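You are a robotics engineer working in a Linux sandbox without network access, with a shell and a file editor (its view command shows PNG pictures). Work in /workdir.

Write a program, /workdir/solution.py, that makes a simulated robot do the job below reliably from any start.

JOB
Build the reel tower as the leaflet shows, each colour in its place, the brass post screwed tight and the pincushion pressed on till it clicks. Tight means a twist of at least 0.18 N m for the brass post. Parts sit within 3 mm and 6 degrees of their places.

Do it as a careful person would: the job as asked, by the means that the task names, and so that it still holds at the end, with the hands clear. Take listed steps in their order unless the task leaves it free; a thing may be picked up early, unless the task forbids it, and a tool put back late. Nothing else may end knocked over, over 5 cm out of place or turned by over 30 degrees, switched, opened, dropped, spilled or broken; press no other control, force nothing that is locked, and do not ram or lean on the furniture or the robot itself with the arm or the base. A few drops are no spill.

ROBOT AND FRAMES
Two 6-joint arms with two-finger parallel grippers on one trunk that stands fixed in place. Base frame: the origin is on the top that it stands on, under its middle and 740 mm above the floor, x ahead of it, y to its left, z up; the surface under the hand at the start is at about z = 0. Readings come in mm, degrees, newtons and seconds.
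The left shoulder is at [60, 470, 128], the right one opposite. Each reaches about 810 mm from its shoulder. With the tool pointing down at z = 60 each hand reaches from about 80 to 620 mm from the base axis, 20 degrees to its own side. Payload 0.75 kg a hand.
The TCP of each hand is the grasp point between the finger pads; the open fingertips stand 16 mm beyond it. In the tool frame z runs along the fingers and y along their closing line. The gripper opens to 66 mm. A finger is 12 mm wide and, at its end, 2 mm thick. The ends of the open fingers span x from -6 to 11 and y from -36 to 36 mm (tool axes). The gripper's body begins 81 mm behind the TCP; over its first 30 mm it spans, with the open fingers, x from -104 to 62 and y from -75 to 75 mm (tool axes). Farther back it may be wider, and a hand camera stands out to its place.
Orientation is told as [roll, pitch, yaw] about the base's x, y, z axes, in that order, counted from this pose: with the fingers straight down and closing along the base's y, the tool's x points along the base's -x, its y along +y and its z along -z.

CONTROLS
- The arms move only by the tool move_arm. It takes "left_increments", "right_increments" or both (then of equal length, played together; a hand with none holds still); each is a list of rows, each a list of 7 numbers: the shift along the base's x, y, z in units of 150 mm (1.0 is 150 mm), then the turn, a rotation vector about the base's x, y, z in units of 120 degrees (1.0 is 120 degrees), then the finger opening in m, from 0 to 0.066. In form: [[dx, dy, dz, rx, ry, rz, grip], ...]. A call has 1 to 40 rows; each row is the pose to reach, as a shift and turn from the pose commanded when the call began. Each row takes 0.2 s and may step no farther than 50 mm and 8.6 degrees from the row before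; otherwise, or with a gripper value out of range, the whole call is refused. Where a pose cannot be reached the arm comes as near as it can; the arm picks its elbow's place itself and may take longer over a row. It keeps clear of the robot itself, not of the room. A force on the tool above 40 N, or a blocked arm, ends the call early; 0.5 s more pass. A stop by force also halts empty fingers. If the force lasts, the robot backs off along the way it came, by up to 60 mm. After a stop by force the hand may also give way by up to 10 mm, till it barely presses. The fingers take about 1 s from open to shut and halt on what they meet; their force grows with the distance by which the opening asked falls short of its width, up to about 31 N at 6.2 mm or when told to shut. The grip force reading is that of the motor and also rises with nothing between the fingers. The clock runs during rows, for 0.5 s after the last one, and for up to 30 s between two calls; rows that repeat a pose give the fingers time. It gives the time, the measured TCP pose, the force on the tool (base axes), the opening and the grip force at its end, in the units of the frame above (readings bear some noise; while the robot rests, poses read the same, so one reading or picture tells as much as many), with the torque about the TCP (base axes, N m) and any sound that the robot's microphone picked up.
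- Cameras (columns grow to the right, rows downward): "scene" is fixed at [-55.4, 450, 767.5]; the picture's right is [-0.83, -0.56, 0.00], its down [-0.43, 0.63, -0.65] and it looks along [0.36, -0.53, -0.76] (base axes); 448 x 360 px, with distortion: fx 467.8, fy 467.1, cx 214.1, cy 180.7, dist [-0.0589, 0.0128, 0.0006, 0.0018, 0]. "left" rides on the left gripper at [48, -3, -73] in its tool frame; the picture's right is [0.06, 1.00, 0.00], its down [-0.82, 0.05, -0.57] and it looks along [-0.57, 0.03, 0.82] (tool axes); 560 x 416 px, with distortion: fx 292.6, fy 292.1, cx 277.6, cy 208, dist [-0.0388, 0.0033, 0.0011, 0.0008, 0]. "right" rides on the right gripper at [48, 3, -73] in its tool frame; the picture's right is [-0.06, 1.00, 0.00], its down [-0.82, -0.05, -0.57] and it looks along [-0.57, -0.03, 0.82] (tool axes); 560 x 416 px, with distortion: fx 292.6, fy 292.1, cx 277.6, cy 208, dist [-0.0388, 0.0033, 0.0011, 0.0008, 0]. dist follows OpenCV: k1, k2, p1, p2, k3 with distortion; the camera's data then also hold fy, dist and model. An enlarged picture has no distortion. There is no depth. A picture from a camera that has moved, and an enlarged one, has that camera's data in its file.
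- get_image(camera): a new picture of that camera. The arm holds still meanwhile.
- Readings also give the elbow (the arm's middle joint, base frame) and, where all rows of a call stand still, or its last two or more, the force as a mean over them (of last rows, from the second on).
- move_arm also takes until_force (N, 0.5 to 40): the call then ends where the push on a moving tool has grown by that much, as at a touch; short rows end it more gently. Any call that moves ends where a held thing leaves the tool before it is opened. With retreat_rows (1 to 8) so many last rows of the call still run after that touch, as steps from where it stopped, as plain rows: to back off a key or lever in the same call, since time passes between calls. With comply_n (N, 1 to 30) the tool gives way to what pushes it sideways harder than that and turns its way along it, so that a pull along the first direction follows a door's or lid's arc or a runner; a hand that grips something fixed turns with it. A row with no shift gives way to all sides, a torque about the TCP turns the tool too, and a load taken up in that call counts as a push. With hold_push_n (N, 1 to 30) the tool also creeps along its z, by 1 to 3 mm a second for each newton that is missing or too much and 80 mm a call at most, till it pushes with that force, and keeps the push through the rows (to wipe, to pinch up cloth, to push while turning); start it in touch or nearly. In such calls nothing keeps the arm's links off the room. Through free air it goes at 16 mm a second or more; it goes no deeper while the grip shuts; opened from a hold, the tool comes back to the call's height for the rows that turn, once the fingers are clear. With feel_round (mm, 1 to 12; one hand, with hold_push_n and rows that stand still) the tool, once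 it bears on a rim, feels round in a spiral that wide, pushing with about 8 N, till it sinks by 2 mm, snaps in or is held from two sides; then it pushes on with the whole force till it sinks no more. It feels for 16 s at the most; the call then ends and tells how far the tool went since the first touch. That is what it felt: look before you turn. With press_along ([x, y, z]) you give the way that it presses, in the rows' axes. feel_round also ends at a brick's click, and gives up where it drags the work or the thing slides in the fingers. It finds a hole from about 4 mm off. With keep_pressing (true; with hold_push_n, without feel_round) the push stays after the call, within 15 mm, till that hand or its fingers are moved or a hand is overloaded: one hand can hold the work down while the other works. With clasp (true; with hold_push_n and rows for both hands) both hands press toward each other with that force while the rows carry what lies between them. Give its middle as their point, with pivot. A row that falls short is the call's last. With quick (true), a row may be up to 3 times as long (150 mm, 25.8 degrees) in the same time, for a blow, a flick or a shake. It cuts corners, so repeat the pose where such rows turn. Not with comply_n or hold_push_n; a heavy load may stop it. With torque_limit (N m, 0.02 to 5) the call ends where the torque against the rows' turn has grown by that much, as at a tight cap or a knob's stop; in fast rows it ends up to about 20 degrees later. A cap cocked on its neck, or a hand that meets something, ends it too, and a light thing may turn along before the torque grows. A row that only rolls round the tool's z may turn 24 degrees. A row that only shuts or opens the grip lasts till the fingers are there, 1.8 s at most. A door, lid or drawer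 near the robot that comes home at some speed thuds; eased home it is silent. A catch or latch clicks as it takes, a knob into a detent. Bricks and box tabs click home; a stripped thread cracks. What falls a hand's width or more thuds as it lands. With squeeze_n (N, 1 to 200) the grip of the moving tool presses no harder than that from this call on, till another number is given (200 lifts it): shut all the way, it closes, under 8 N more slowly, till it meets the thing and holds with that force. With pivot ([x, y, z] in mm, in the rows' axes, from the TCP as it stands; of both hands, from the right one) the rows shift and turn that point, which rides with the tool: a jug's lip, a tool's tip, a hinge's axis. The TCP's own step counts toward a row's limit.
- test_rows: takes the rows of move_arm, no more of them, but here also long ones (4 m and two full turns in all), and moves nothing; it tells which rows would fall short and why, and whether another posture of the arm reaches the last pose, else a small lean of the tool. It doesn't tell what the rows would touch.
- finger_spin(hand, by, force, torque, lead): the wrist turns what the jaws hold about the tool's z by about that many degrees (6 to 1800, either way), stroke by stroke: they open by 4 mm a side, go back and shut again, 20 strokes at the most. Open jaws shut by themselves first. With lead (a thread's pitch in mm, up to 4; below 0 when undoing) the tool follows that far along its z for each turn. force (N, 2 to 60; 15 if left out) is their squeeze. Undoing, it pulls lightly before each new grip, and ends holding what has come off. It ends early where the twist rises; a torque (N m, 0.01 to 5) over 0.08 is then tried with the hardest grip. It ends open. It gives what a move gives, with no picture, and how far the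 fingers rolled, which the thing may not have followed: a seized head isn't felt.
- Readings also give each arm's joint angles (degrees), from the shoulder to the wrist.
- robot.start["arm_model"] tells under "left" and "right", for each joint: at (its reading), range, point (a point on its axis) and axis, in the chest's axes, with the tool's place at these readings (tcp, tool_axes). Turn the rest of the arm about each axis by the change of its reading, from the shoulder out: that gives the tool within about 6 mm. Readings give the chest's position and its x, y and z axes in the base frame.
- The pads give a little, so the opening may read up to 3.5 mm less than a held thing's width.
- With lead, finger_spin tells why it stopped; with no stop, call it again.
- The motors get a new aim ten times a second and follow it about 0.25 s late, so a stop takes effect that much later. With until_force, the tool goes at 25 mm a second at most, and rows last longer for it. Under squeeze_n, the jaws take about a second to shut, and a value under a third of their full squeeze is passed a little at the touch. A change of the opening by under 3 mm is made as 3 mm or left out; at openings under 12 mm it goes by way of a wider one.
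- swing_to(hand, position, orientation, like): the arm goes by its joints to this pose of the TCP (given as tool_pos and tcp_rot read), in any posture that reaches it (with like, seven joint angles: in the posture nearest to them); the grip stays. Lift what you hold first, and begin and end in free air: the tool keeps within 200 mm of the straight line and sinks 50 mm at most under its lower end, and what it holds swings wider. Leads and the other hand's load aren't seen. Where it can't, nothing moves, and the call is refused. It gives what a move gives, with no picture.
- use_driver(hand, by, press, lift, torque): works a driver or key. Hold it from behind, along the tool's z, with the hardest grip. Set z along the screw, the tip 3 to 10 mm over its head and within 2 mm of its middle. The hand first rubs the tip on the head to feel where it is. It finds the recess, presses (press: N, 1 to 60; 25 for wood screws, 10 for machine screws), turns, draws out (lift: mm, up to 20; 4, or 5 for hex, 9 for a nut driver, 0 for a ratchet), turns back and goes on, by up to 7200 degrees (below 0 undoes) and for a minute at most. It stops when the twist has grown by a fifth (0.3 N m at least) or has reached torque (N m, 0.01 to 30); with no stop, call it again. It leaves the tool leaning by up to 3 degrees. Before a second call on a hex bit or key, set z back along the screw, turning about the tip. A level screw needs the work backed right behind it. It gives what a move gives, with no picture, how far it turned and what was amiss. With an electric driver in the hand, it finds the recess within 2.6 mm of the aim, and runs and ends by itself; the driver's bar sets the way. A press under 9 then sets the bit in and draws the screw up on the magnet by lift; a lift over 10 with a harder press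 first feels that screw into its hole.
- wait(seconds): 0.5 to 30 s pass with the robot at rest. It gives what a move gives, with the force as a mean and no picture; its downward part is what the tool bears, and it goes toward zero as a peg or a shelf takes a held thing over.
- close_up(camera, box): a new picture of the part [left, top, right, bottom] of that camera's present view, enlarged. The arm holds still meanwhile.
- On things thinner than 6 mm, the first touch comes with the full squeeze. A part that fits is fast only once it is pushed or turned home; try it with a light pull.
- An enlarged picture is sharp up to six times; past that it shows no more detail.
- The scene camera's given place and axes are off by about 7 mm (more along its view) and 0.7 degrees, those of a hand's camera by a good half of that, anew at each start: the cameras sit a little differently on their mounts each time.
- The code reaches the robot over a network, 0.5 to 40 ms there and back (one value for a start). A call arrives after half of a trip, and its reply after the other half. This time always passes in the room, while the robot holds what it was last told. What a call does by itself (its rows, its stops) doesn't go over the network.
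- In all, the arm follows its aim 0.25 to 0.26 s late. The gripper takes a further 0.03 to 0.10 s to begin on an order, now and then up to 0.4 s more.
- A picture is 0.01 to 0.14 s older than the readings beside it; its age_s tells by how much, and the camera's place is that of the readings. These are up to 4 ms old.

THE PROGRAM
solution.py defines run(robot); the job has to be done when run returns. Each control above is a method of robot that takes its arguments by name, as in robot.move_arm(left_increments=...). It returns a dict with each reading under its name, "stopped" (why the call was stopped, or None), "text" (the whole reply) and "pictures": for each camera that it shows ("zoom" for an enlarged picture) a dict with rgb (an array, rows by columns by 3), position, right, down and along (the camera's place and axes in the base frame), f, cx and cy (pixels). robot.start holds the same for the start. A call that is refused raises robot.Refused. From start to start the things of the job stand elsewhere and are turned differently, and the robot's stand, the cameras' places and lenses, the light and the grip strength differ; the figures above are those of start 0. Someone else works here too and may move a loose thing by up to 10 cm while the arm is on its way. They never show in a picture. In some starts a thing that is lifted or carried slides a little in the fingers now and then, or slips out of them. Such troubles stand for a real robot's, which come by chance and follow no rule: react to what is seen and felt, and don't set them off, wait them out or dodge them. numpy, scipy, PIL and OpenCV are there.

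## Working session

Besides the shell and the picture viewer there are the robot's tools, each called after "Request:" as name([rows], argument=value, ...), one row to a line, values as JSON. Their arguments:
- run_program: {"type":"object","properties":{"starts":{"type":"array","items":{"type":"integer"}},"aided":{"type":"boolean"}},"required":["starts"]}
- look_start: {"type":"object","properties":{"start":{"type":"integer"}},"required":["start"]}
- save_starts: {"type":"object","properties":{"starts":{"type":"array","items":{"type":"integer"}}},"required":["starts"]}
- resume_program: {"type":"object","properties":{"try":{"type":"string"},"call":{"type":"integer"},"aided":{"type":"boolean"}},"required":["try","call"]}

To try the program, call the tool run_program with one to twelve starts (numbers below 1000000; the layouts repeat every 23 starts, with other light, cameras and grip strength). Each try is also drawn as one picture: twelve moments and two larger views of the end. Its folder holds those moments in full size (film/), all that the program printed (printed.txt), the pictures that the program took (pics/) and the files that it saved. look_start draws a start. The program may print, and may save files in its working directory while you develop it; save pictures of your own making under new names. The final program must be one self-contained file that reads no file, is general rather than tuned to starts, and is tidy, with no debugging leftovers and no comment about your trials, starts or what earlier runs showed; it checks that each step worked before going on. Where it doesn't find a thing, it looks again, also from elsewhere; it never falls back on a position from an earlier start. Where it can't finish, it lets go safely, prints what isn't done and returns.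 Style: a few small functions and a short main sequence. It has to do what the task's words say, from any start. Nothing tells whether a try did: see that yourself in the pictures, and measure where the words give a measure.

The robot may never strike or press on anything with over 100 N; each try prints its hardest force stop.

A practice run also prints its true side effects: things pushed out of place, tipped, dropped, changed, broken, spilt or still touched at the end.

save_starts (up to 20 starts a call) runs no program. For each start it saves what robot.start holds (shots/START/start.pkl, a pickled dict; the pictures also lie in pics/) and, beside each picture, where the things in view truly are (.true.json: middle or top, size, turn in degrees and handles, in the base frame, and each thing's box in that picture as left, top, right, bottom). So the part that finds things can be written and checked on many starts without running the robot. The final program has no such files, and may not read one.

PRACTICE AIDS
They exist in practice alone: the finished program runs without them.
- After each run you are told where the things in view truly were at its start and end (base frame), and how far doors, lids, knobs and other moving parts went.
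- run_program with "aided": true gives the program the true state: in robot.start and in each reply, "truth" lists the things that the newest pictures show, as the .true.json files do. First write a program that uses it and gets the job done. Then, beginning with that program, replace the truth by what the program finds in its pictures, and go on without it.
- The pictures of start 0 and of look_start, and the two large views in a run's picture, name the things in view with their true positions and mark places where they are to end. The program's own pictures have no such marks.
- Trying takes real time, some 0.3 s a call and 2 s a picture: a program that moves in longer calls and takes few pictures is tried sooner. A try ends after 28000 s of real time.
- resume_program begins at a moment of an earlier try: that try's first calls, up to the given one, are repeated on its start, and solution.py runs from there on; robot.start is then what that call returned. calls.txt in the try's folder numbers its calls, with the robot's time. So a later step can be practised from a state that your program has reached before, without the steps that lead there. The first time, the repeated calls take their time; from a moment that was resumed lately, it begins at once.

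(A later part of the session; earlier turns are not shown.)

```bash
cd /workdir && cat src/d_arm.py src/e_bench.py
```

```text
# ------------------------------------------------------------------ arms

UPPER_ARM, FOREARM, HAND = np.array([60., 0, 300]), 300., 200.
JOINT_LOW = np.array([-100, -95, 14, -168, 12, -168])
JOINT_HIGH = np.array([120, 66, 170, 168, 122, 168])
PARKED = np.array([0., -20, 80, 0, 110, 0])
WIDE_OPEN = 66.


class Arm:
    """One arm: its kinematics, the errors of its readings and camera, and its moves."""

    def __init__(self, robot, side):
        self.robot, self.side, self.sign = robot, side, 1 if side == "right" else -1
        start = robot.start
        self.shoulder = np.add(start["arm_model"][side]["point"][1], start["chest position"])
        self.errors = np.zeros(15)  # joint offsets, camera mount shift and turn, shoulder shift
        self.drift = np.eye(4)      # what is left of them at the present posture
        self.sightings = []
        # How each joint gives, in degrees: sag for each N m of load, friction, friction for each N m
        self.give = np.array([[0, .14, .1, .55, .4, 0], [.15, .1, .42, .22, .28, .2], [0, .1, 0, 0, 0, 0]]).T
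        self.doubt = np.eye(3) * (.4 * self.give[:, None] + .01) ** 2
        self.lens, self.grey = start["pictures"][side], None
        self.opening = WIDE_OPEN
        self.take_readings(start, np.array(start[side + "_joint angles"])[[0, 1, 3, 4, 5, 6]])
        camera = inverse(self.read_pose) @ self.given_camera(start["pictures"][side])
        self.given_mount = pose([47.7, 2.9 * self.sign, -72.6], camera[:3, :3])
        self.offsets = [self.read_pose[:3, :3] @ (camera - self.given_mount)[:3, 3]]
        self.aim = None
        self.held, self.in_hand, self.span = None, None, 0
        self.heard = ""

    # Kinematics

    def chain(self, joints):
        """The tool's pose, and each joint's axis and place, for true joint angles."""
        rotation, place, axes_, places = np.eye(3), self.shoulder, [], []
        links = [(self.sign * Z, 0 * X), (Y, UPPER_ARM), (Y, FOREARM * X),
                 (self.sign * X, 0 * X), (Y, 0 * X), (self.sign * X, HAND * X)]
        for (axis, link), angle in zip(links, joints - np.array([0, 0, 90, 0, 0, 0])):
            axes_.append(rotation @ axis)
            places.append(place)
            rotation = rotation @ cv2.Rodrigues(axis * np.radians(angle))[0]
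            place = place + rotation @ link
        return pose(place, rotation[:, ::-1] * [-1, 1, 1]), np.array(axes_), np.array(places)

    def unchain(self, tool):
        """Joint angles that give this pose, elbow up, or None."""
        wrist = tool[:3, 3] - HAND * tool[:3, 2] - self.shoulder
        span, upper = length(wrist), length(UPPER_ARM)
        if not 60 < span < upper + FOREARM - .1:
            return None
        at_shoulder = np.degrees(np.arccos((span ** 2 + upper ** 2 - FOREARM ** 2) / (2 * span * upper)))
        at_elbow = np.degrees(np.arccos((upper ** 2 + FOREARM ** 2 - span ** 2) / (2 * upper * FOREARM)))
        crank = angle_between(UPPER_ARM, Z)
        lift, bend = angle_between(wrist, Z) - at_shoulder - crank, 180 + crank - at_elbow
        forearm = turn(bearing(wrist) * Z) @ turn((lift + bend - 90) * Y)
        rest = forearm.T @ (tool[:3, 2::-1] * [1, 1, -1])
        twist, roll = np.degrees(np.arctan2([rest[1, 0], rest[0, 1]], [-rest[2, 0], rest[0, 2]]))
        return np.array([self.sign * bearing(wrist), lift, bend,
                         self.sign * twist, angle_between(rest[:, 0], X), self.sign * roll])

    def tool_at(self, joints, errors=None):
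        """The true pose of the tool at these readings of the joints."""
        errors = self.errors if errors is None else errors
        return self.drift @ shifted(self.chain(joints + errors[:6])[0], errors[12:])

    def joints_for(self, tool):
        """The readings at which the tool truly has this pose, or None where it is out of reach."""
        joints = self.unchain(shifted(inverse(self.drift) @ tool, -self.errors[12:]))
        if joints is not None:
            joints = joints - self.errors[:6]
            return joints if ((joints > JOINT_LOW) & (joints < JOINT_HIGH)).all() else None

    def mount(self, errors=None):
        return nudged(self.given_mount, (self.errors if errors is None else errors)[6:12])

    @property
    def tool(self):
        return self.tool_at(self.joints)

    @property
    def load(self):
        """The pose of what the fingers hold."""
        return self.tool @ self.in_hand

    @property
    def holding(self):
        return self.held is not None and abs(self.width - self.span + 1.5) < 6 and self.width > 2.5

    @property
    def parked(self):
        return abs(self.joints - PARKED).max() < 5

    def causes(self, joints, direction, push=0):
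        """What makes each joint give, when it moves in this direction and the tool pushes down so hard."""
        tool, axes_, places = self.chain(joints)
        weights = [(7.8, places[1:3].mean(0), 1), (6.9, places[2:4].mean(0), 2), (8.8, moved(tool, [-10, 0, -110]), 5),
                   ((self.held.kind.weight if self.held else 0) - push, moved(tool, 10 * Z), 5)]
        load = sum(np.einsum("ij,ij->i", np.cross(middle - places, -Z), axes_) * (np.arange(6) <= last) * weight
                   for weight, middle, last in weights) / 1000
        return np.c_[load, -direction, -direction * abs(load)]

    def aim_for(self, joints, direction=np.zeros(6), push=0):
        return self.chain(joints - (self.causes(joints, direction, push) * self.give).sum(1))[0]

    def learn_give(self, joints, direction):
        """Learns from how far a free move has ended off these joint readings."""
        for k, causes in enumerate(self.causes(joints, direction)):
            if abs(direction[k]) > .99 and abs(self.joints[k] - joints[k]) < 1.5:
                gain = self.doubt[k] @ causes / (causes @ self.doubt[k] @ causes + .3 ** 2)
                self.give[k] += gain * (self.joints[k] - joints[k])
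                self.doubt[k] -= np.outer(gain, causes @ self.doubt[k])

    # Readings and pictures

    def take_readings(self, reply, near):
        """Keeps a reply, and works out the joint angles more finely than they are told."""
        self.reply = reply
        self.width = reply[self.side + "_grip_width"]
        angles = Rotation.from_euler("xyz", reply[self.side + "_tcp_rot"], degrees=True)
        self.take_pose(pose(reply[self.side + "_tool_pos"], angles.as_matrix() @ TOOL_DOWN), near)

    def take_pose(self, read_pose, near):
        self.read_pose, joints = read_pose, self.unchain(read_pose)
        self.joints = joints if joints is not None and abs(joints - near).max() < 2 else near

    def call(self, control, **arguments):
        try:
            reply = getattr(self.robot, control)(**arguments)
        except self.robot.Refused as refusal:
            self.aim = None
            raise Trouble(f"the {self.side} arm refused: {refusal}") from refusal
        self.heard += str(reply.get("heard") or "")
        self.take_readings(reply, np.array(reply[self.side + "_joint angles"])[[0, 1, 3, 4, 5, 6]])
        return reply

    @staticmethod
    def given_camera(picture):
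        rotation = Rotation.from_matrix(np.column_stack([picture[k] for k in ("right", "down", "along")]))
        return pose(picture["position"], rotation.as_matrix())

    def box_around(self, points):
        """The part of the picture that holds these points, or None if that is most of it."""
        view = View(self.lens, self.tool @ self.mount())
        pixels = view.project(points).clip(0, view.size - 1)
        half = view.size / 2 * np.clip(((np.ptp(pixels, axis=0) + 16) / view.size).max(), 1 / 6, 1)
        middle = ((pixels.min(0) + pixels.max(0)) / 2).clip(half, view.size - half)
        return np.r_[middle - half, middle + half].round().astype(int).tolist() if half[0] < .45 * view.size[0] else None

    def look(self, points=None):
        """A picture of the hand's camera: the whole view, or an enlarged part that holds these points."""
        box = None if points is None else self.box_around(points)
        reply = self.robot.close_up(camera=self.side, box=box) if box else self.robot.get_image(camera=self.side)
        return self.view_of(reply["pictures"]["zoom" if box else self.side])

    def view_of(self, picture):
        """A picture tells the tool's pose more finely than a reply does, but for a steady offset."""
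        told = self.given_camera(picture) @ inverse(self.given_mount)
        self.offsets.append(told[:3, 3] - self.reply[self.side + "_tool_pos"])
        self.take_pose(shifted(told, -np.median(self.offsets, 0)), self.joints)
        return View(picture, self.tool @ self.mount(), [(fingers(self.width, 1.5), self.tool)], self.grey)

    def misfits(self, errors, foot):
        """How badly these errors of the arm and this pose of the foot explain its sightings."""
        mount = self.mount(errors)
        gaps = [difference(foot, self.tool_at(joints, errors) @ mount @ seen) / [.4, .4, .4, .12, .12, .12]
                for joints, seen in self.sightings]
        return np.r_[np.ravel(gaps), errors / [1, .7, .7, 3, 3, 3, 4, 4, 6, .4, .4, .4, 3, 3, 1]]

    # Moves

    def restate_aim(self):
        """Gives the arm a known aim where it stands, as rows count from the last aim."""
        self.aim = self.aim_for(self.joints)
        angles = Rotation.from_matrix(self.aim[:3, :3] @ TOOL_DOWN).as_euler("xyz", degrees=True)
        self.call("swing_to", hand=self.side, position=self.aim[:3, 3].tolist(), orientation=angles.tolist(),
                  like=self.reply[self.side + "_joint angles"])

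    def send(self, changes, **options):
        """One call of rows, each a change from the present aim."""
        rows = [[*(change[:3] / 150), *(change[3:] / 120), self.opening / 1000] for change in changes]
        reply = self.call("move_arm", **{self.side + "_increments": rows}, **options)
        self.aim = None if reply["stopped"] or self.aim is None else nudged(self.aim, changes[-1])
        return reply

    def follow(self, path, push=None):
        """Goes through joint readings, aiming off for sag and friction; `push` (N) is for moves that touch."""
        if self.aim is None:
            self.restate_aim()
        aims, last = [self.aim], self.joints
        for joints in path:
            direction, last = np.tanh((joints - last) / .05), joints
            change = difference(aims[-1], self.aim_for(joints, direction, push or 0))
            count = int(max(length(change[:3]) / 45, length(change[3:]) / 8.2)) + 1
            aims += [nudged(aims[-1], change * k / count) for k in range(1, count + 1)]
        for first in range(1, len(aims), 20):
            reply = self.send([difference(self.aim, aim) for aim in aims[first:first + 20]])
            if reply["stopped"]:
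                raise Trouble(f"the {self.side} arm was stopped: {reply['stopped']}")
        if push is None:
            self.learn_give(last, direction)
        note("follow", self, last, direction, push)  # dev

    def joint_path(self, start, end):
        change = difference(self.chain(start)[0], self.chain(end)[0])
        count = int(np.ceil(max(length(change[:3]) / 34, length(change[3:]) / 6.5, abs(end - start).max() / 6.5) - .001))
        return [start + (end - start) * k / count for k in range(1, count + 1)]

    def line_path(self, start, end, step=15):
        """Joint readings along a straight line of the tool, or None where it leaves the reach."""
        change = difference(start, end)
        count = int(max(length(change[:3]) / step, length(change[3:]) / 5)) + 1
        path = [self.joints_for(nudged(start, change * k / count)) for k in range(1, count + 1)]
        if all(joints is not None for joints in path) and abs(np.diff(path, axis=0)).max(initial=0) < 40:
            return path

    def glide(self, tool, step=12, within=None, push=None):
        """Takes the tool straight to a pose, and corrects till it is within so many millimetres."""
        path = self.line_path(self.tool, tool, step)
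        if path is None:
            raise Trouble(f"the {self.side} hand cannot reach there")
        self.follow(path, push)
        for _ in range(4 if within else 0):
            if length(self.tool[:3, 3] - tool[:3, 3]) > within:
                self.follow(path[-1:], push)

    def levers(self, point):
        """How a point that rides with the tool moves for a degree of each joint."""
        _, axes_, places = self.chain(self.joints + self.errors[:6])
        return np.cross(np.radians(axes_), point - places)

    def line_up(self, mouth, gap, within):
        """Brings the load's lower end to where lowering the shoulder alone takes it to the mouth.

        Only the wrist is used, as joints at rest are held exactly by their friction.
        """
        for _ in range(10):
            tip = self.load[:3, 3]
            levers = self.levers(tip)
            down = levers[1] / -levers[1, 2]
            slant = levers[3:5] + levers[3:5, 2:] * down
            miss = (mouth - tip - (tip - mouth)[2] * down)[:2]
            note("line_up", miss, (tip - mouth)[2])  # dev
            if length(miss) < within:
                break
            change = np.zeros(6)
            change[3:5] = np.linalg.solve(slant[:, :2].T, miss).clip(-1.5, 1.5)
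            change[3:5] *= abs(change[3:5]) * length(slant, axis=1) > .5 * within
            height = (tip + change @ levers - mouth)[2]
            change[1] = (gap - height) / levers[1, 2] * (not .5 * gap < height < 2 * gap)
            self.follow([self.joints + change])

    def lower_shoulder(self, depth, push):
        """Lowers the tool by the shoulder alone."""
        change = np.eye(6)[1] * depth / -self.levers(self.tool[:3, 3])[1, 2]
        self.follow([self.joints + change * k / 3 for k in (1, 2, 3)], push)

    def relax(self):
        self.follow([self.joints], push=0)

    def grip(self, opening, **options):
        self.opening = float(np.clip(opening, 0, WIDE_OPEN))
        return self.send([np.zeros(6)], **options)


# ------------------------------------------------------------------ planning

# The plane in which the leaflet leans behind the mat
LEAFLET = np.array([(229 + .506 * height, across, height - 35) for height in range(0, 270, 12) for across in range(-300, 301, 12)])
# The trunk and the arms' bases
ROBOT = np.vstack([ring(radius, height, centre, 60) for centre, radius, low, high in
                   [((0, 0), 60, 0, 70), ((0, 0), 28, 70, 500)]
                   + [((60, side), *drum) for side in (-470, 470) for drum in ((104, 0, 20), (70, 20, 170))]
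                   for height in range(low, high + 1, 10)])
TALLEST = 125.
APPROACH = 50.
GAPE = 19.  # how much wider than a part the fingers open to take it


@dataclasses.dataclass(eq=False)
class Seat:
    """A place for a part: `offset` is its pose on the `base`, into or onto which it goes by `depth`."""
    part: Part
    base: Part
    offset: np.ndarray
    depth: float = 0
    lead: float = 0  # how much higher still the part has to come in
    tries: int = 0

    @property
    def frame(self):
        return self.base.frame @ self.offset

    @property
    def symmetry(self):
        return self.part.kind.symmetry if self.depth else self.part.kind.step

    def turned_like(self, model):
        return turned_like(self.frame, model, self.symmetry)

    def has_part(self, within):
        """Whether the part stands on the seat's axis, and no more than so far above its place."""
        local = inverse(self.frame) @ self.part.frame
        return length(local[:2, 3]) < 4 and angle_between(local[:3, 2], Z) < 6 and -6 < local[2, 3] < within


@dataclasses.dataclass
class Plan:
    """How an arm takes a part, seen as at `start`, and puts it in a seat, turned as at `goal`."""
    cost: float = np.inf
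    seat: Seat = None
    arm: Arm = None
    start: np.ndarray = None
    grip: np.ndarray = None
    goal: np.ndarray = None


def cheapest(plans):
    return min(plans, key=lambda plan: plan.cost, default=Plan())


class Bench:
    """Both arms and all that is known to stand on the table; plans moves that keep clear of it."""

    def __init__(self, robot):
        self.right, self.left = self.arms = [Arm(robot, side) for side in ("right", "left")]
        self.foot, self.rack = Part("foot", FOOT, "wood", loose=False), Part("peg rack", RACK, "walnut", loose=False)
        self.parts = [self.foot, self.rack, Part("block", BLOCK, "walnut", loose=False)]
        self.surveyed = False

    def add(self, name, kind, colour):
        self.parts.append(Part(name, kind, colour))
        return self.parts[-1]

    def floor(self, points):
        """The height of the mat or the table under these points."""
        local = moved(inverse(self.foot.frame), points)[..., :2]
        return MAT_TOP * ((local > MAT[0]) & (local < MAT[1])).all(-1)

    def level(self, place):
        """The height of whatever a thing at this place would lie on."""
        tops = [(part, part.corners[:, 2].max()) for part in self.known() if part.kind.flat]
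        return max([self.floor(place)] + [top for part, top in tops if part.distance(np.array([*place[:2], top - 2])) < -1])

    def known(self, *left_out):
        return [part for part in self.parts if part.frame is not None and part not in left_out]

    def shapes(self, *left_out):
        return [(part.kind.shape, part.frame) for part in self.known(*left_out)]

    def obstacles(self, *left_out):
        leaflet = moved(self.foot.frame, LEAFLET) if self.foot.frame is not None else np.full((1, 3), 9999.)
        return np.vstack([leaflet, ROBOT] + [moved(part.frame, part.kind.shape.skin) for part in self.known(*left_out)])

    def clearance(self, arm, joints, points, opening, loaded=False):
        """How near the hand, its load and the forearm come to these points; how near the hand comes to the floor."""
        tool, hand = arm.tool_at(joints), hand_shape(round(opening))
        elbow, wrist = arm.chain(joints)[2][2:4]
        high = points[points[:, 2] > min(elbow[2], wrist[2]) - 80] - elbow
        forearm = length(high - (high @ (wrist - elbow) / FOREARM ** 2).clip(0, 1)[:, None] * (wrist - elbow), axis=1) - 42
        gaps, lows = [forearm.min(initial=40)], []
        for shape, frame in [(hand, tool)] + ([(arm.held.kind.shape, tool @ arm.in_hand)] if loaded else []):
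            corners = moved(frame, shape.corners)
            near = points[((points > corners.min(0) - 30) & (points < corners.max(0) + 30)).all(1)]
            gaps.append(shape.distance(moved(inverse(frame), near)).min(initial=40))
            lows.append((corners[:, 2] - (self.floor(corners) if self.surveyed else TALLEST)).min())
        return min(gaps), min(lows)

    @staticmethod
    def awkwardness(joints):
        """A cost for postures near the joints' limits, a straight wrist or a stretched elbow."""
        room = np.minimum(joints - JOINT_LOW, JOINT_HIGH - joints)
        return abs(joints[3]) / 30 + abs(joints[5]) / 120 + (np.clip(1 - room / [10, 10, 25, 25, 20, 25], 0, 1) ** 2).sum() * 12

    def pose_cost(self, arm, tools, points, opening):
        """A cost for going through these poses of the tool; infinite where one is out of reach or bumps."""
        path = [arm.joints_for(tool) for tool in tools]
        if any(joints is None for joints in path) or abs(path[-1] - path[0]).max() > 50:
            return np.inf
        gap, low = np.min([self.clearance(arm, joints, points, opening) for joints in path], 0)
        if gap < 1.5 or low < -1:
            return np.inf
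        return max(map(self.awkwardness, path)) + 40 * np.clip(1 - gap / 14, 0, 1) ** 2 + 2 * max(5 - low, 0)

    def take_cost(self, arm, tool, points, width):
        if abs(tool[2, 1]) > .55 or tool[2, 2] > -.4:
            return np.inf
        line = [shifted(tool, -back * tool[:3, 2]) for back in (0, APPROACH / 2, APPROACH)]
        return self.pose_cost(arm, line, points, min(width + GAPE, WIDE_OPEN)) + 25 * abs(tool[2, 1])

    def put_cost(self, arm, tool, points, width):
        if tool[2, 2] > -.38:
            return np.inf
        return self.pose_cost(arm, [shifted(tool, height * Z) for height in (0, 25, 60)], points, width + 12)

    def plan(self, seat, grips=None):
        """The cheapest way for either arm to take a part and put it in this seat."""
        part, kind = seat.part, seat.part.kind
        points, best, angles = self.obstacles(part), Plan(), np.arange(0, 360, kind.step)
        turns = angles - angles[:, None]
        starts = [part.frame] + [part.frame @ kind.flip] * kind.reversible
        sunk = pose(np.clip((self.floor(part.corners) - part.corners[:, 2]).max(), 0, 5) * Z)  # by an error of sight
        for grip, arm, start in itertools.product(grips or [*kind.grips, *kind.lying_grips * part.lying], self.arms, starts):
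            cost, width = angle_between(grip[:3, 2], -Z) / 8 + 4 * (grip[2, 0] > .1), kind.width(grip)
            if cost < best.cost:
                cost = cost + np.array([[self.take_cost(arm, sunk @ spun(start, angle) @ grip, points, width)] for angle in angles])
            if cost.min() < best.cost:
                cost = cost + [self.put_cost(arm, spun(seat.frame, angle) @ grip, points, width) for angle in angles]
                cost[turns % seat.symmetry > 0] = np.inf
                take, put = np.unravel_index(cost.argmin(), cost.shape)
                plan = Plan(cost.min(), seat, arm, start, spun(np.eye(4), angles[take]) @ grip, spun(seat.frame, turns[take, put]))
                best = cheapest([best, plan])
        return best

    def plan_with_load(self, arm, seat, margin=25):
        """A plan for the load as it sits: turned as it is, unless another turn is easier by a margin."""
        goal, points = seat.turned_like(arm.load), self.obstacles(arm.held)
        return cheapest(Plan(self.put_cost(arm, spun(goal, angle) @ inverse(arm.in_hand), points, arm.width) + margin * (angle > 0),
                             seat, arm, goal=spun(goal, angle)) for angle in range(0, 360, seat.symmetry))

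    def viewpoint(self, arm, point, distance, swing=0, tilt=-15, subject=None):
        """A cost, and a tool pose near this swing and tilt from which the free half of the picture shows a point."""
        from_point, options = pose(-moved(arm.mount(), distance * turn(17 * X) @ Z)), []
        for azimuth, lean in itertools.product(range(-180, 180, 30), range(-30, 61, 15)):
            tool = tilted(point, bearing(point - arm.shoulder) + azimuth, lean) @ from_point
            joints = arm.joints_for(tool)
            if joints is not None:
                options.append((abs(azimuth - swing) / 30 + abs(lean - tilt) / 8 + self.awkwardness(joints) / 2, tool, joints))
        points = self.obstacles(arm.held)
        for cost, tool, joints in sorted(options, key=lambda option: option[0]):
            eye = moved(tool, arm.mount()[:3, 3])
            hidden = any(part.kind.shape.hides(moved(inverse(part.frame), eye), moved(inverse(part.frame), [point + 3 * Z]))[0]
                         for part in self.known(subject, arm.held))
            if not hidden and min(self.clearance(arm, joints, points, WIDE_OPEN)) > 22:
                return cost, tool
        return np.inf, None

    def face(self, point, distance, arms=None, **wishes):
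        """Points a camera at a point; gives the arm that found that easiest, or None if none can."""
        options = [(*self.viewpoint(arm, point, distance, **wishes), arm) for arm in arms or self.arms]
        _, tool, arm = min(options, key=lambda option: option[0] + 2 * option[2].parked)
        if tool is not None:
            arm.opening = WIDE_OPEN
            self.travel(arm, tool)
            return arm

    def park(self, *arms):
        for arm in arms:
            if not arm.parked:
                arm.drift = np.eye(4)
                self.lift_over(arm, arm.tool_at(PARKED))

    @staticmethod
    def joints_above(arm, tool, height):
        """Joint readings with the tool raised to a height, and drawn in or out as far as the reach asks."""
        outward = heading(bearing(tool[:3, 3] - arm.shoulder))
        for shift in sorted(range(-200, 100, 15), key=abs):
            joints = arm.joints_for(shifted(tool, max(height - tool[2, 3], 0) * Z + shift * outward))
            if joints is not None:
                return joints

    def travel(self, arm, tool):
        """Takes one hand to a pose in free air, with the other out of its way."""
        self.park(*(other for other in self.arms if other is not arm))
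        if length(tool[:3, 3] - arm.tool[:3, 3]) > 100:
            arm.drift = np.eye(4)
        self.lift_over(arm, tool)

    def lift_over(self, arm, tool):
        """Takes the hand over everything in between to a pose."""
        start, end, points = arm.joints, arm.joints_for(tool), self.obstacles(arm.held)
        if end is None:
            raise Trouble(f"the {arm.side} hand cannot reach there")

        def gap(joints):
            return self.clearance(arm, joints, points, max(arm.width, arm.opening), arm.held is not None)

        needed, lowest = np.minimum(np.minimum(gap(start), gap(end)) - 3, [18, 130])
        far = length(tool[:2, 3] - arm.tool[:2, 3]) > 110
        routes = []
        for height in range(0, 420, 30):
            up, over = (self.joints_above(arm, ends, height) for ends in (arm.tool, tool))
            if up is None or over is None or 0 < height < min(arm.tool[2, 3], tool[2, 3]):
                continue
            legs = [arm.joint_path(*leg) for leg in ((start, up), (up, over), (over, end))]
            legs[1] = legs[1] or [over]
            gaps = [np.reshape([gap(joints) for joints in leg], (-1, 2)) for leg in legs]
            slack = min(np.vstack(gaps)[:, 0].min() - needed, np.vstack(gaps)[:, 1].min() - lowest,
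                        gaps[1][len(gaps[1]) // 4:len(gaps[1]) * 3 // 4 + 1, 1].min() - 70 * far)
            routes.append((slack, sum(legs, [])))
            if slack >= 0:
                break
        if not routes:
            raise Trouble(f"the {arm.side} hand finds no way there")
        arm.follow(max(routes, key=lambda route: route[0])[1])
```

```bash
cd /workdir && cat src/f_looking.py src/g_handling.py
```

```text
# ------------------------------------------------------------------ looking

TABLE = np.array([[10, -580], [520, 340]])
SURE, PLAUSIBLE, GONE = .45, .26, .12  # merits


def foot_in(bench, view):
    """The pose at which a picture shows the foot, turned as its diamond tells, or None."""
    guesses = best_guesses(bench.foot, [Search(view, [])], lambda places: places[:, 0] > 0, lambda place: MAT_TOP, 5)
    for frame in [part.frame for part in bench.known()] + [frame for _, frame, _ in guesses]:
        frame, _ = fit(FOOT.shape, frame, [view], [8, 8, 10, 4, 4, 4], (25, 10, 4))
        pixels = view.project(moved(frame, -69 * heading(np.arange(5) * 72.)))
        redness = tint_of(view.colours(pixels), view.grey)[:, 0]
        frame, support = fit(FOOT.shape, spun(frame, 72 * redness.argmin()), [view], [3, 3, 5, 2, 2, 2], (5, 2.5, 1.2))
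        note("foot", view, frame, support, redness)  # dev
        if support > .8 and view.shows(pixels).all() and redness.min() < np.median(redness) - .3:
            return frame


def add_sighting(bench, arm):
    """Looks at the foot, and fits its place and the errors of both arms to all sightings of it."""
    view = arm.look(moved(bench.foot.frame, ring(100, 0)) if arm.sightings else None)
    view.grey = arm.grey = grey_of([view]) if arm.grey is None else arm.grey
    seen = foot_in(bench, view)
    if seen is None:
        return
    arm.sightings.append((arm.joints, inverse(view.frame) @ seen))
    rough = seen if bench.foot.frame is None else bench.foot.frame

    def foot_at(values):
        return pose([values[30], values[31], MAT_TOP + FOOT_HEIGHT], turn(values[32] * Z))

    def misfits(values):
        return np.r_[bench.right.misfits(values[:15], foot_at(values)), bench.left.misfits(values[15:30], foot_at(values))]

    start = np.r_[bench.right.errors, bench.left.errors, rough[:2, 3], bearing(rough[:3, 0])]
    values = least_squares(misfits, start, loss="soft_l1" if len(arm.sightings) > 3 else "linear", max_nfev=6).x
    bench.right.errors, bench.left.errors, bench.foot.frame = values[:15], values[15:30], foot_at(values)
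    note("calibrated", arm.side, values[30:], arm.errors, abs(misfits(values)).max())  # dev


def calibrate(bench):
    """Finds the tower's foot and has both hands look at it from several sides."""
    for place in [(300, -60), (300, -240), (300, 120), (170, -100), (430, -100)]:
        if bench.foot.frame is None and bench.face(np.array([*place, 40.]), 340, [bench.right]):
            add_sighting(bench, bench.right)
    wishes = [(300, 0, 15), (270, -60, 15), (250, -90, -15), (250, 0, -30), (250, 90, -15), (270, 60, 15), (330, 0, 30)]
    for arm in bench.arms:
        for distance, swing, tilt in wishes if bench.known() else []:
            if bench.face(bench.foot.frame[:3, 3], distance, [arm], swing=swing, tilt=tilt):
                add_sighting(bench, arm)
        if len(arm.sightings) < 2:
            raise Trouble(f"the {arm.side} hand cannot make out the tower's foot")


def table_region(bench, margin, centres=None):
    """A test for points: on the table in front of the leaflet and, with centres, within arm's length of one."""
    def region(points):
        inside = ((points[:, :2] >= TABLE[0] - margin) & (points[:, :2] <= TABLE[1] + margin)).all(1)
        inside &= moved(inverse(bench.foot.frame), points)[:, 0] < LEAFLET[0, 0] - 4
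        return inside if centres is None else inside & (length(points[:, None, :2] - centres[:, :2], axis=2).min(1) < 110 + margin)
    return region


def sweep(bench, region, tilt):
    """Pictures that between them show all of a region of the table, and what may stand there."""
    places, views = box_corners(range(-60, 600, 48), range(-660, 660, 48), [0]), []
    bases = np.array([[0, 0], *(arm.shoulder[:2] for arm in bench.arms)])
    places = places[region(places) & (length(places[:, None, :2] - bases, axis=2) > [80, 125, 125]).all(1)]
    while len(places):
        near = length(places[:, None] - places, axis=2) < 140
        hand = min(bench.arms, key=lambda arm: arm.parked).tool[:3, 3]
        target = places[np.argmax(near.sum(1) - length(places - hand, axis=1) / 25)]
        arm, done = bench.face(target + 50 * Z, 290, tilt=tilt), length(places - target, axis=1) < 30
        if arm:
            views.append(view := arm.look())
            around = (places[:, None] + np.r_[ring(25, 0, count=4), [55 * Z]]).reshape(-1, 3)
            shown = view.shows(view.project(around)) & ~view.hidden(around) & (unit(view.eye - around)[:, 2] > .7)
            done |= shown.reshape(len(places), -1).all(1)
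        places = places[~done]
    return views


def visible_points(view, part, frame, others):
    """The points on a part's faces that a picture shows, and their share of those turned toward it."""
    points = facing_points(view, part.kind.shape, frame)
    shown = view.shows(view.project(points)) & ~view.hidden(points, others)
    return points[shown], shown.mean()


def clearest(part, frame, views, others):
    """Weights and pictures of the few that show a part at this pose best."""
    middle = moved(frame, part.kind.middle)
    shares = [(visible_points(view, part, frame, others)[1], view) for view in views if view.shows(view.project(middle))]
    return sorted(((share ** 2 * view.scale(middle), view) for share, view in shares if share > .5), key=lambda pair: -pair[0])[:4]


def merit(bench, part, frame, views):
    """How well the lines and the colour in these pictures bear out a part near this pose, and the pose that fits them."""
    others, shape = bench.shapes(part), part.kind.shape
    ranked, pivot = clearest(part, frame, views, others), pose(moved(frame, part.kind.middle))
    if not ranked:
        return 0, frame
    frame, _ = fit(shape, frame, [view for _, view in ranked], freedom(frame, pivot, [4, 4, 4, 4, 4, 4]), (9, 4), others)
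    supports, tints = [], []
    for _, view in ranked:
        near, support = fit(shape, frame, [view], freedom(frame, pivot, [2, 2, 1, 1, 1, 1]), (3, 1.2), others)
        supports.append(support)
        tints += list(tint_of(view.colours(view.project(np.r_[visible_points(view, part, near, others)[0], [pivot[:3, 3]]])), view.grey))
    support = np.average([.5, *supports], weights=[.3] + [min(weight, 2) for weight, _ in ranked])
    colour = likeness(np.median(tints, 0), part.colour)
    note("guess", part, ranked[0][1], frame, len(ranked), support, colour, np.median(tints, 0))  # dev
    return support ** 2 * colour ** .3, frame


def clashes(bench, part, frame):
    """Whether a part at this pose would be inside another."""
    points = moved(frame, part.kind.shape.skin[::3])
    return any((other.distance(points) < -2).mean() > .08 for other in bench.known(part))


def candidates(bench, part, searches, region, count):
    """Merits and poses at which these pictures may show a part."""
    tried, kind = [], part.kind
    for _, guess, view in best_guesses(part, searches, region, bench.level, count):
        middle = moved(guess, kind.middle)
        guess, support = fit(kind.shape, guess, [view], freedom(guess, pose(middle), [4, 4, 3, 4, 4, 6]), (6, 2.5, 1), bench.shapes(part))
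        sight, lowest = view.eye - middle, moved(guess, kind.shape.corners)[:, 2].min()
        for floor in {bench.level(point) for point in middle + ring(14, 0, count=4) if support > .5}:
            frame = shifted(guess, sight * (floor - lowest) / sight[2])
            marks = moved(frame, [0 * Z, 2 * kind.middle, 20 * X * kind.flat])
            if all(abs(marks - other).max() > 4 for other in tried):
                tried.append(marks)
                yield *merit(bench, part, frame, [search.view for search in searches]), part


def variants(kind):
    """The turns of a part that a far look may have confused."""
    ends = [np.eye(4)] + [kind.flip] * (not kind.reversible and not kind.flat)
    return [spun(end, roll) for end in ends for roll in range(0, 15 if kind.flat else kind.symmetry, 15)]


def inspect(bench, part):
    """Measures a part's pose from near by, or forgets it if it is not there; gives the pictures taken."""
    arm = bench.face(part.middle, 270, tilt=10, subject=part)
    if arm is None:
        return []
    views = [arm.look(), arm.look(part.middle + ring(part.kind.radius + 22, 0))]
    worth, frame = max((merit(bench, part, part.frame @ variant, views[1:]) for variant in variants(part.kind)),
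                       key=lambda result: result[0])
    note("inspect", part, views, frame, worth)  # dev
    if worth > PLAUSIBLE:
        part.frame = frame
    else:
        part.forget()
    return views


def find(bench, parts, views, region):
    """Gives a pose to those of the parts that the pictures show; where two want one place, the likelier gets it."""
    for count in (9, 30):
        missing, doubted = [part for part in parts if part.frame is None], []
        searches = [Search(view, bench.known()) for view in views if missing]
        found = [one for part in missing for one in candidates(bench, part, searches, region, count)]
        for worth, frame, part in sorted(found, key=lambda one: -one[0]):
            if part.frame is None and worth > GONE and doubted.count(part) < 3 and not clashes(bench, part, frame):
                part.frame, last = frame, part.last
                note("found", part, worth)  # dev
                if worth < SURE:
                    doubted.append(part)
                    views = views + inspect(bench, part)[:1]
                    part.last = last


def search_for(bench, parts):
    """Looks for parts whose pose is not known: round where they were last, then everywhere, from two slants."""
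    for nearby, margin, tilt in (True, 10, 0), (False, 0, 0), (False, 60, 20):
        missing = [part for part in parts if part.frame is None]
        centres = np.array([part.last for part in missing if part.last is not None]) if nearby else None
        if missing and (centres is None or len(centres)):
            bench.surveyed = False
            find(bench, missing, sweep(bench, table_region(bench, margin, centres), tilt), table_region(bench, margin + 50, centres))
    bench.surveyed = True
    for part in parts:
        part.last = None


def survey(bench):
    """Finds everything on the table. The pegs are taken to stand in their rack till a closer look tells otherwise."""
    views, region = sweep(bench, table_region(bench, 0), -15), table_region(bench, 60)
    find(bench, [part for part in bench.parts if not part.loose], views, region)
    holes = [] if bench.rack.frame is None else sorted(moved(bench.rack.frame, RACK_HOLES), key=lambda hole: length(hole - bench.foot.middle))
    for peg, hole in zip([part for part in bench.parts if part.kind is PEG], holes):
        peg.frame = pose(hole)
    find(bench, bench.parts, views, region)
    search_for(bench, bench.parts)


def locate(bench, part):
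    """Makes sure of where a part is, and that none of the loose ones around it has been moved."""
    for _ in range(3):
        search_for(bench, [other for other in bench.parts if other is part or other.last is not None])
        if part.frame is None:
            break
        views = inspect(bench, part)[:1]
        for other in bench.known(part):
            if other.loose and other.kind is not PEG and any(weight > .55 for weight, _ in clearest(other, other.frame, views, bench.shapes(other))):
                if merit(bench, other, other.frame, views)[0] < GONE:
                    note("gone", other.name)  # dev
                    other.forget()
        if all(other.frame is not None or other.last is None for other in bench.parts):
            return
    if part.frame is None:
        raise Trouble(f"the {part.name} is not to be found")


# ------------------------------------------------------------------ handling

TIGHTENING = .26  # N m
UPRIGHT_GRIPS = [tilted(43 * Z) @ inverse(pose(4 * Z))]  # on the post's axis


def refit(bench, part, views, spread, reaches, pivot):
    """Corrects a part's pose from pictures, and returns the share of its lines that they bear out."""
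    before = part.frame  # dev
    part.frame, support = fit(part.kind.shape, part.frame, views, freedom(part.frame, pivot, spread), reaches, bench.shapes(part))
    note("refit", part, views, bench.shapes(part), before, support)  # dev
    return support


def anchor(bench, arm, views):
    """Takes the arm's remaining error at this posture from how the foot appears."""
    foot, known = bench.foot, bench.foot.frame
    if refit(bench, foot, views[:1], [2.5, 2.5, 2, .3, .3, .4], (7, 2.5, 1), pose(arm.tool[:3, 3])) > .45:
        correction = known @ inverse(foot.frame)
        arm.drift = correction @ arm.drift
        for view in views:
            view.move(correction)
    foot.frame = known


def look_at_load(bench, arm, views):
    """Measures how the load sits in the fingers, where it may have slid or swung."""
    part, pads, results = arm.held, arm.tool @ pose(9 * Z), []
    for swing, slide in [(0, 0), *itertools.product((0, -15, 15, -30, 30, -50, 50), (0, -9, 9))]:
        part.frame = pads @ pose(rotation=turn(swing * Y)) @ inverse(pads) @ arm.load @ pose(slide * Z)
        results.append((refit(bench, part, views if results else views[1:], [2.5, .8, 2.5, 2.5, 4, 2], (8, 3, 1.2), pads), part.frame))
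        if results[-1][0] > .65:
            break
    support, part.frame = max(results, key=lambda result: result[0])
    if support < .4 or not arm.holding:
        raise Trouble(f"the {part.name} is no longer seen in the fingers")
    arm.in_hand = inverse(arm.tool) @ part.frame


def grasp(bench, plan):
    """Looks at a part from close by and grips it."""
    arm, part = plan.arm, plan.seat.part
    part.frame, tool, arm.span = plan.start, plan.start @ plan.grip, part.kind.width(plan.grip)
    arm.opening = min(arm.span + GAPE, WIDE_OPEN)
    bench.travel(arm, shifted(tool, -APPROACH * tool[:3, 2]))
    view = arm.look(part.middle + 1.3 * (part.corners - part.middle))
    if refit(bench, part, [view], [4, 4, 2.5, 1.5, 1.5, 3], (10, 3, 1.2), pose(part.middle)) < .5:
        part.forget()
        raise Trouble(f"the {part.name} is not where it was")
    arm.glide(part.frame @ plan.grip, within=1.8)
    arm.held, arm.in_hand = part, inverse(arm.tool) @ part.frame
    arm.grip(0)
    note("say", arm, "gripped")  # dev
    if not arm.holding:
        raise Trouble(f"the fingers missed the {part.name}")


def sighting_pose(bench, arm, tool, mouth):
    """A pose near this one from which the load does not hide the mouth."""
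    points, back = bench.obstacles(arm.held), inverse(arm.in_hand)
    for shift in [0 * X] + [size * way for size in (10, 20, 30, 40) for way in heading(np.arange(0, 360, 45))]:
        near = shifted(tool, shift)
        eye, rim = arm.mount()[:3, 3], moved(inverse(near), mouth + ring(4, 0))
        hidden = arm.held.kind.shape.hides(moved(back, eye), moved(back, rim)) | fingers(arm.width).hides(eye, rim)
        joints = arm.joints_for(near)
        if hidden.mean() < .4 and joints is not None and bench.clearance(arm, joints, points, arm.width, True)[0] > 8:
            return near
    return tool


def sight_seat(bench, arm, seat, goal):
    """Brings the load over its seat and measures both; gives the goal as measured."""
    part, base = arm.held, seat.base
    for _ in range(3):
        mouth = shifted(goal, (seat.depth + seat.lead) * Z)
        bench.travel(arm, sighting_pose(bench, arm, shifted(mouth, 13 * Z) @ inverse(arm.in_hand), mouth[:3, 3]))
        part.frame = arm.load
        views = [arm.look(), arm.look(np.r_[part.corners, mouth[:3, 3] + np.r_[ring(12, 0), ring(12, -seat.lead)]])]
        if seat.depth and base is not bench.rack:
            anchor(bench, arm, views)
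        look_at_load(bench, arm, views)
        if seat.depth:
            spread = {FOOT: [.6, .6, .4, 0, 0, 0], RACK: [3, 3, 2, 0, 0, 1]}.get(base.kind, [.6, .6, .4, .8, .8, 1.5])
            refit(bench, base, views, spread, (5 * spread[0], 1.2), pose(base.frame[:3, 3]))
        wanted, plan = seat.turned_like(part.frame), bench.plan_with_load(arm, seat)
        if plan.cost == np.inf:
            break
        goal = plan.goal
        if abs(difference(wanted, goal)).max() < 1 and angle_between(part.frame[:3, 2], goal[:3, 2]) < 10:
            return goal
    raise Trouble(f"the {part.name} sits badly in the fingers")


def enter(bench, arm, seat, goal):
    """Starts the load into or onto its seat; gives the goal as measured."""
    gap = 4.
    for _ in range(6):
        goal = sight_seat(bench, arm, seat, goal)
        mouth = moved(goal, seat.depth * Z)
        hover = pose(mouth + gap * Z, goal[:3, :3]) @ inverse(arm.in_hand)
        if seat.lead:
            arm.glide(shifted(hover, seat.lead * Z), within=1.8)
        arm.glide(hover, within=3)
        if not seat.depth:
            return goal
        arm.line_up(mouth, gap, .7)
        for depth, push in (arm.load[2, 3] - mouth[2] + 5, 0), (2, 8):
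            arm.lower_shoulder(depth, push)
            note("say", arm, f"push {push} sunk {mouth[2] - arm.load[2, 3]:.1f} off {(arm.load[:3, 3] - mouth).round(1)}")  # dev
            if mouth[2] - arm.load[2, 3] > 3.5:
                return goal
        note("look", arm, mouth + ring(25, 0), "miss")  # dev
        arm.glide(shifted(hover, (seat.lead + 4) * Z), push=0)
    raise Trouble(f"the {arm.held.name} does not go in")


def press(arm, goal, push):
    """Pushes the load down to its goal; gives the height that is left."""
    arm.glide(shifted(goal, -Z) @ inverse(arm.in_hand), 7, push=push)
    note("say", arm, f"home {push} left {arm.load[2, 3] - goal[2, 3]:.1f}")  # dev
    return arm.load[2, 3] - goal[2, 3]


def push_home(arm, goal):
    any(press(arm, goal, push) < 1.5 for push in (0, 5, 10))


def click_on(arm, goal):
    """Presses harder and harder till the click is heard."""
    for push in range(0, 36, 5):
        press(arm, goal, push)
        if "snap" in arm.heard or "click" in arm.heard:
            return
    raise Trouble(f"the {arm.held.name} does not click")


def screw_tight(arm, goal):
    """Turns the post down till it takes the torque at once."""
    part, centre = arm.held, arm.tool
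    arm.relax()
    for _ in range(7):
        reply = arm.call("finger_spin", hand=arm.side, by=720, force=15, torque=TIGHTENING, lead=1.)
        note("say", arm, "spin")  # dev
        arm.aim, arm.opening, arm.held = None, arm.width, None
        part.frame = goal
        if "torque" in (reply["stopped"] or "") and abs(reply["fingers rolled"]) < 100:
            return
        arm.glide(pose([*centre[:2, 3], arm.tool[2, 3]], axes(centre[:3, 2], arm.tool[:3, 1])), within=1.5)
    raise Trouble(f"the {part.name} does not get tight")


def let_go(arm):
    """Opens the fingers a little, without a push left in the arm, and draws the hand up and back."""
    if arm.held:
        arm.relax()
        arm.grip(max(arm.width, arm.span - 1) + 14)
        arm.held = None
    arm.glide(shifted(arm.tool, 25 * Z), push=0)


def release(bench, arm, part, goal):
    """Leaves the part at its goal and looks at how it stands."""
    part.frame = goal
    let_go(arm)
    back = shifted(arm.tool, -25 * arm.tool[:3, 2])
    if arm.line_path(arm.tool, back):
        arm.glide(back)
    if refit(bench, part, [arm.look(part.corners)], [1, 1, 3, 1.5, 1.5, 3], (6, 2, 1), pose(goal[:3, 3])) < .5:
        part.frame = goal
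        raise Trouble(f"the {part.name} is not seen where it was put")
```

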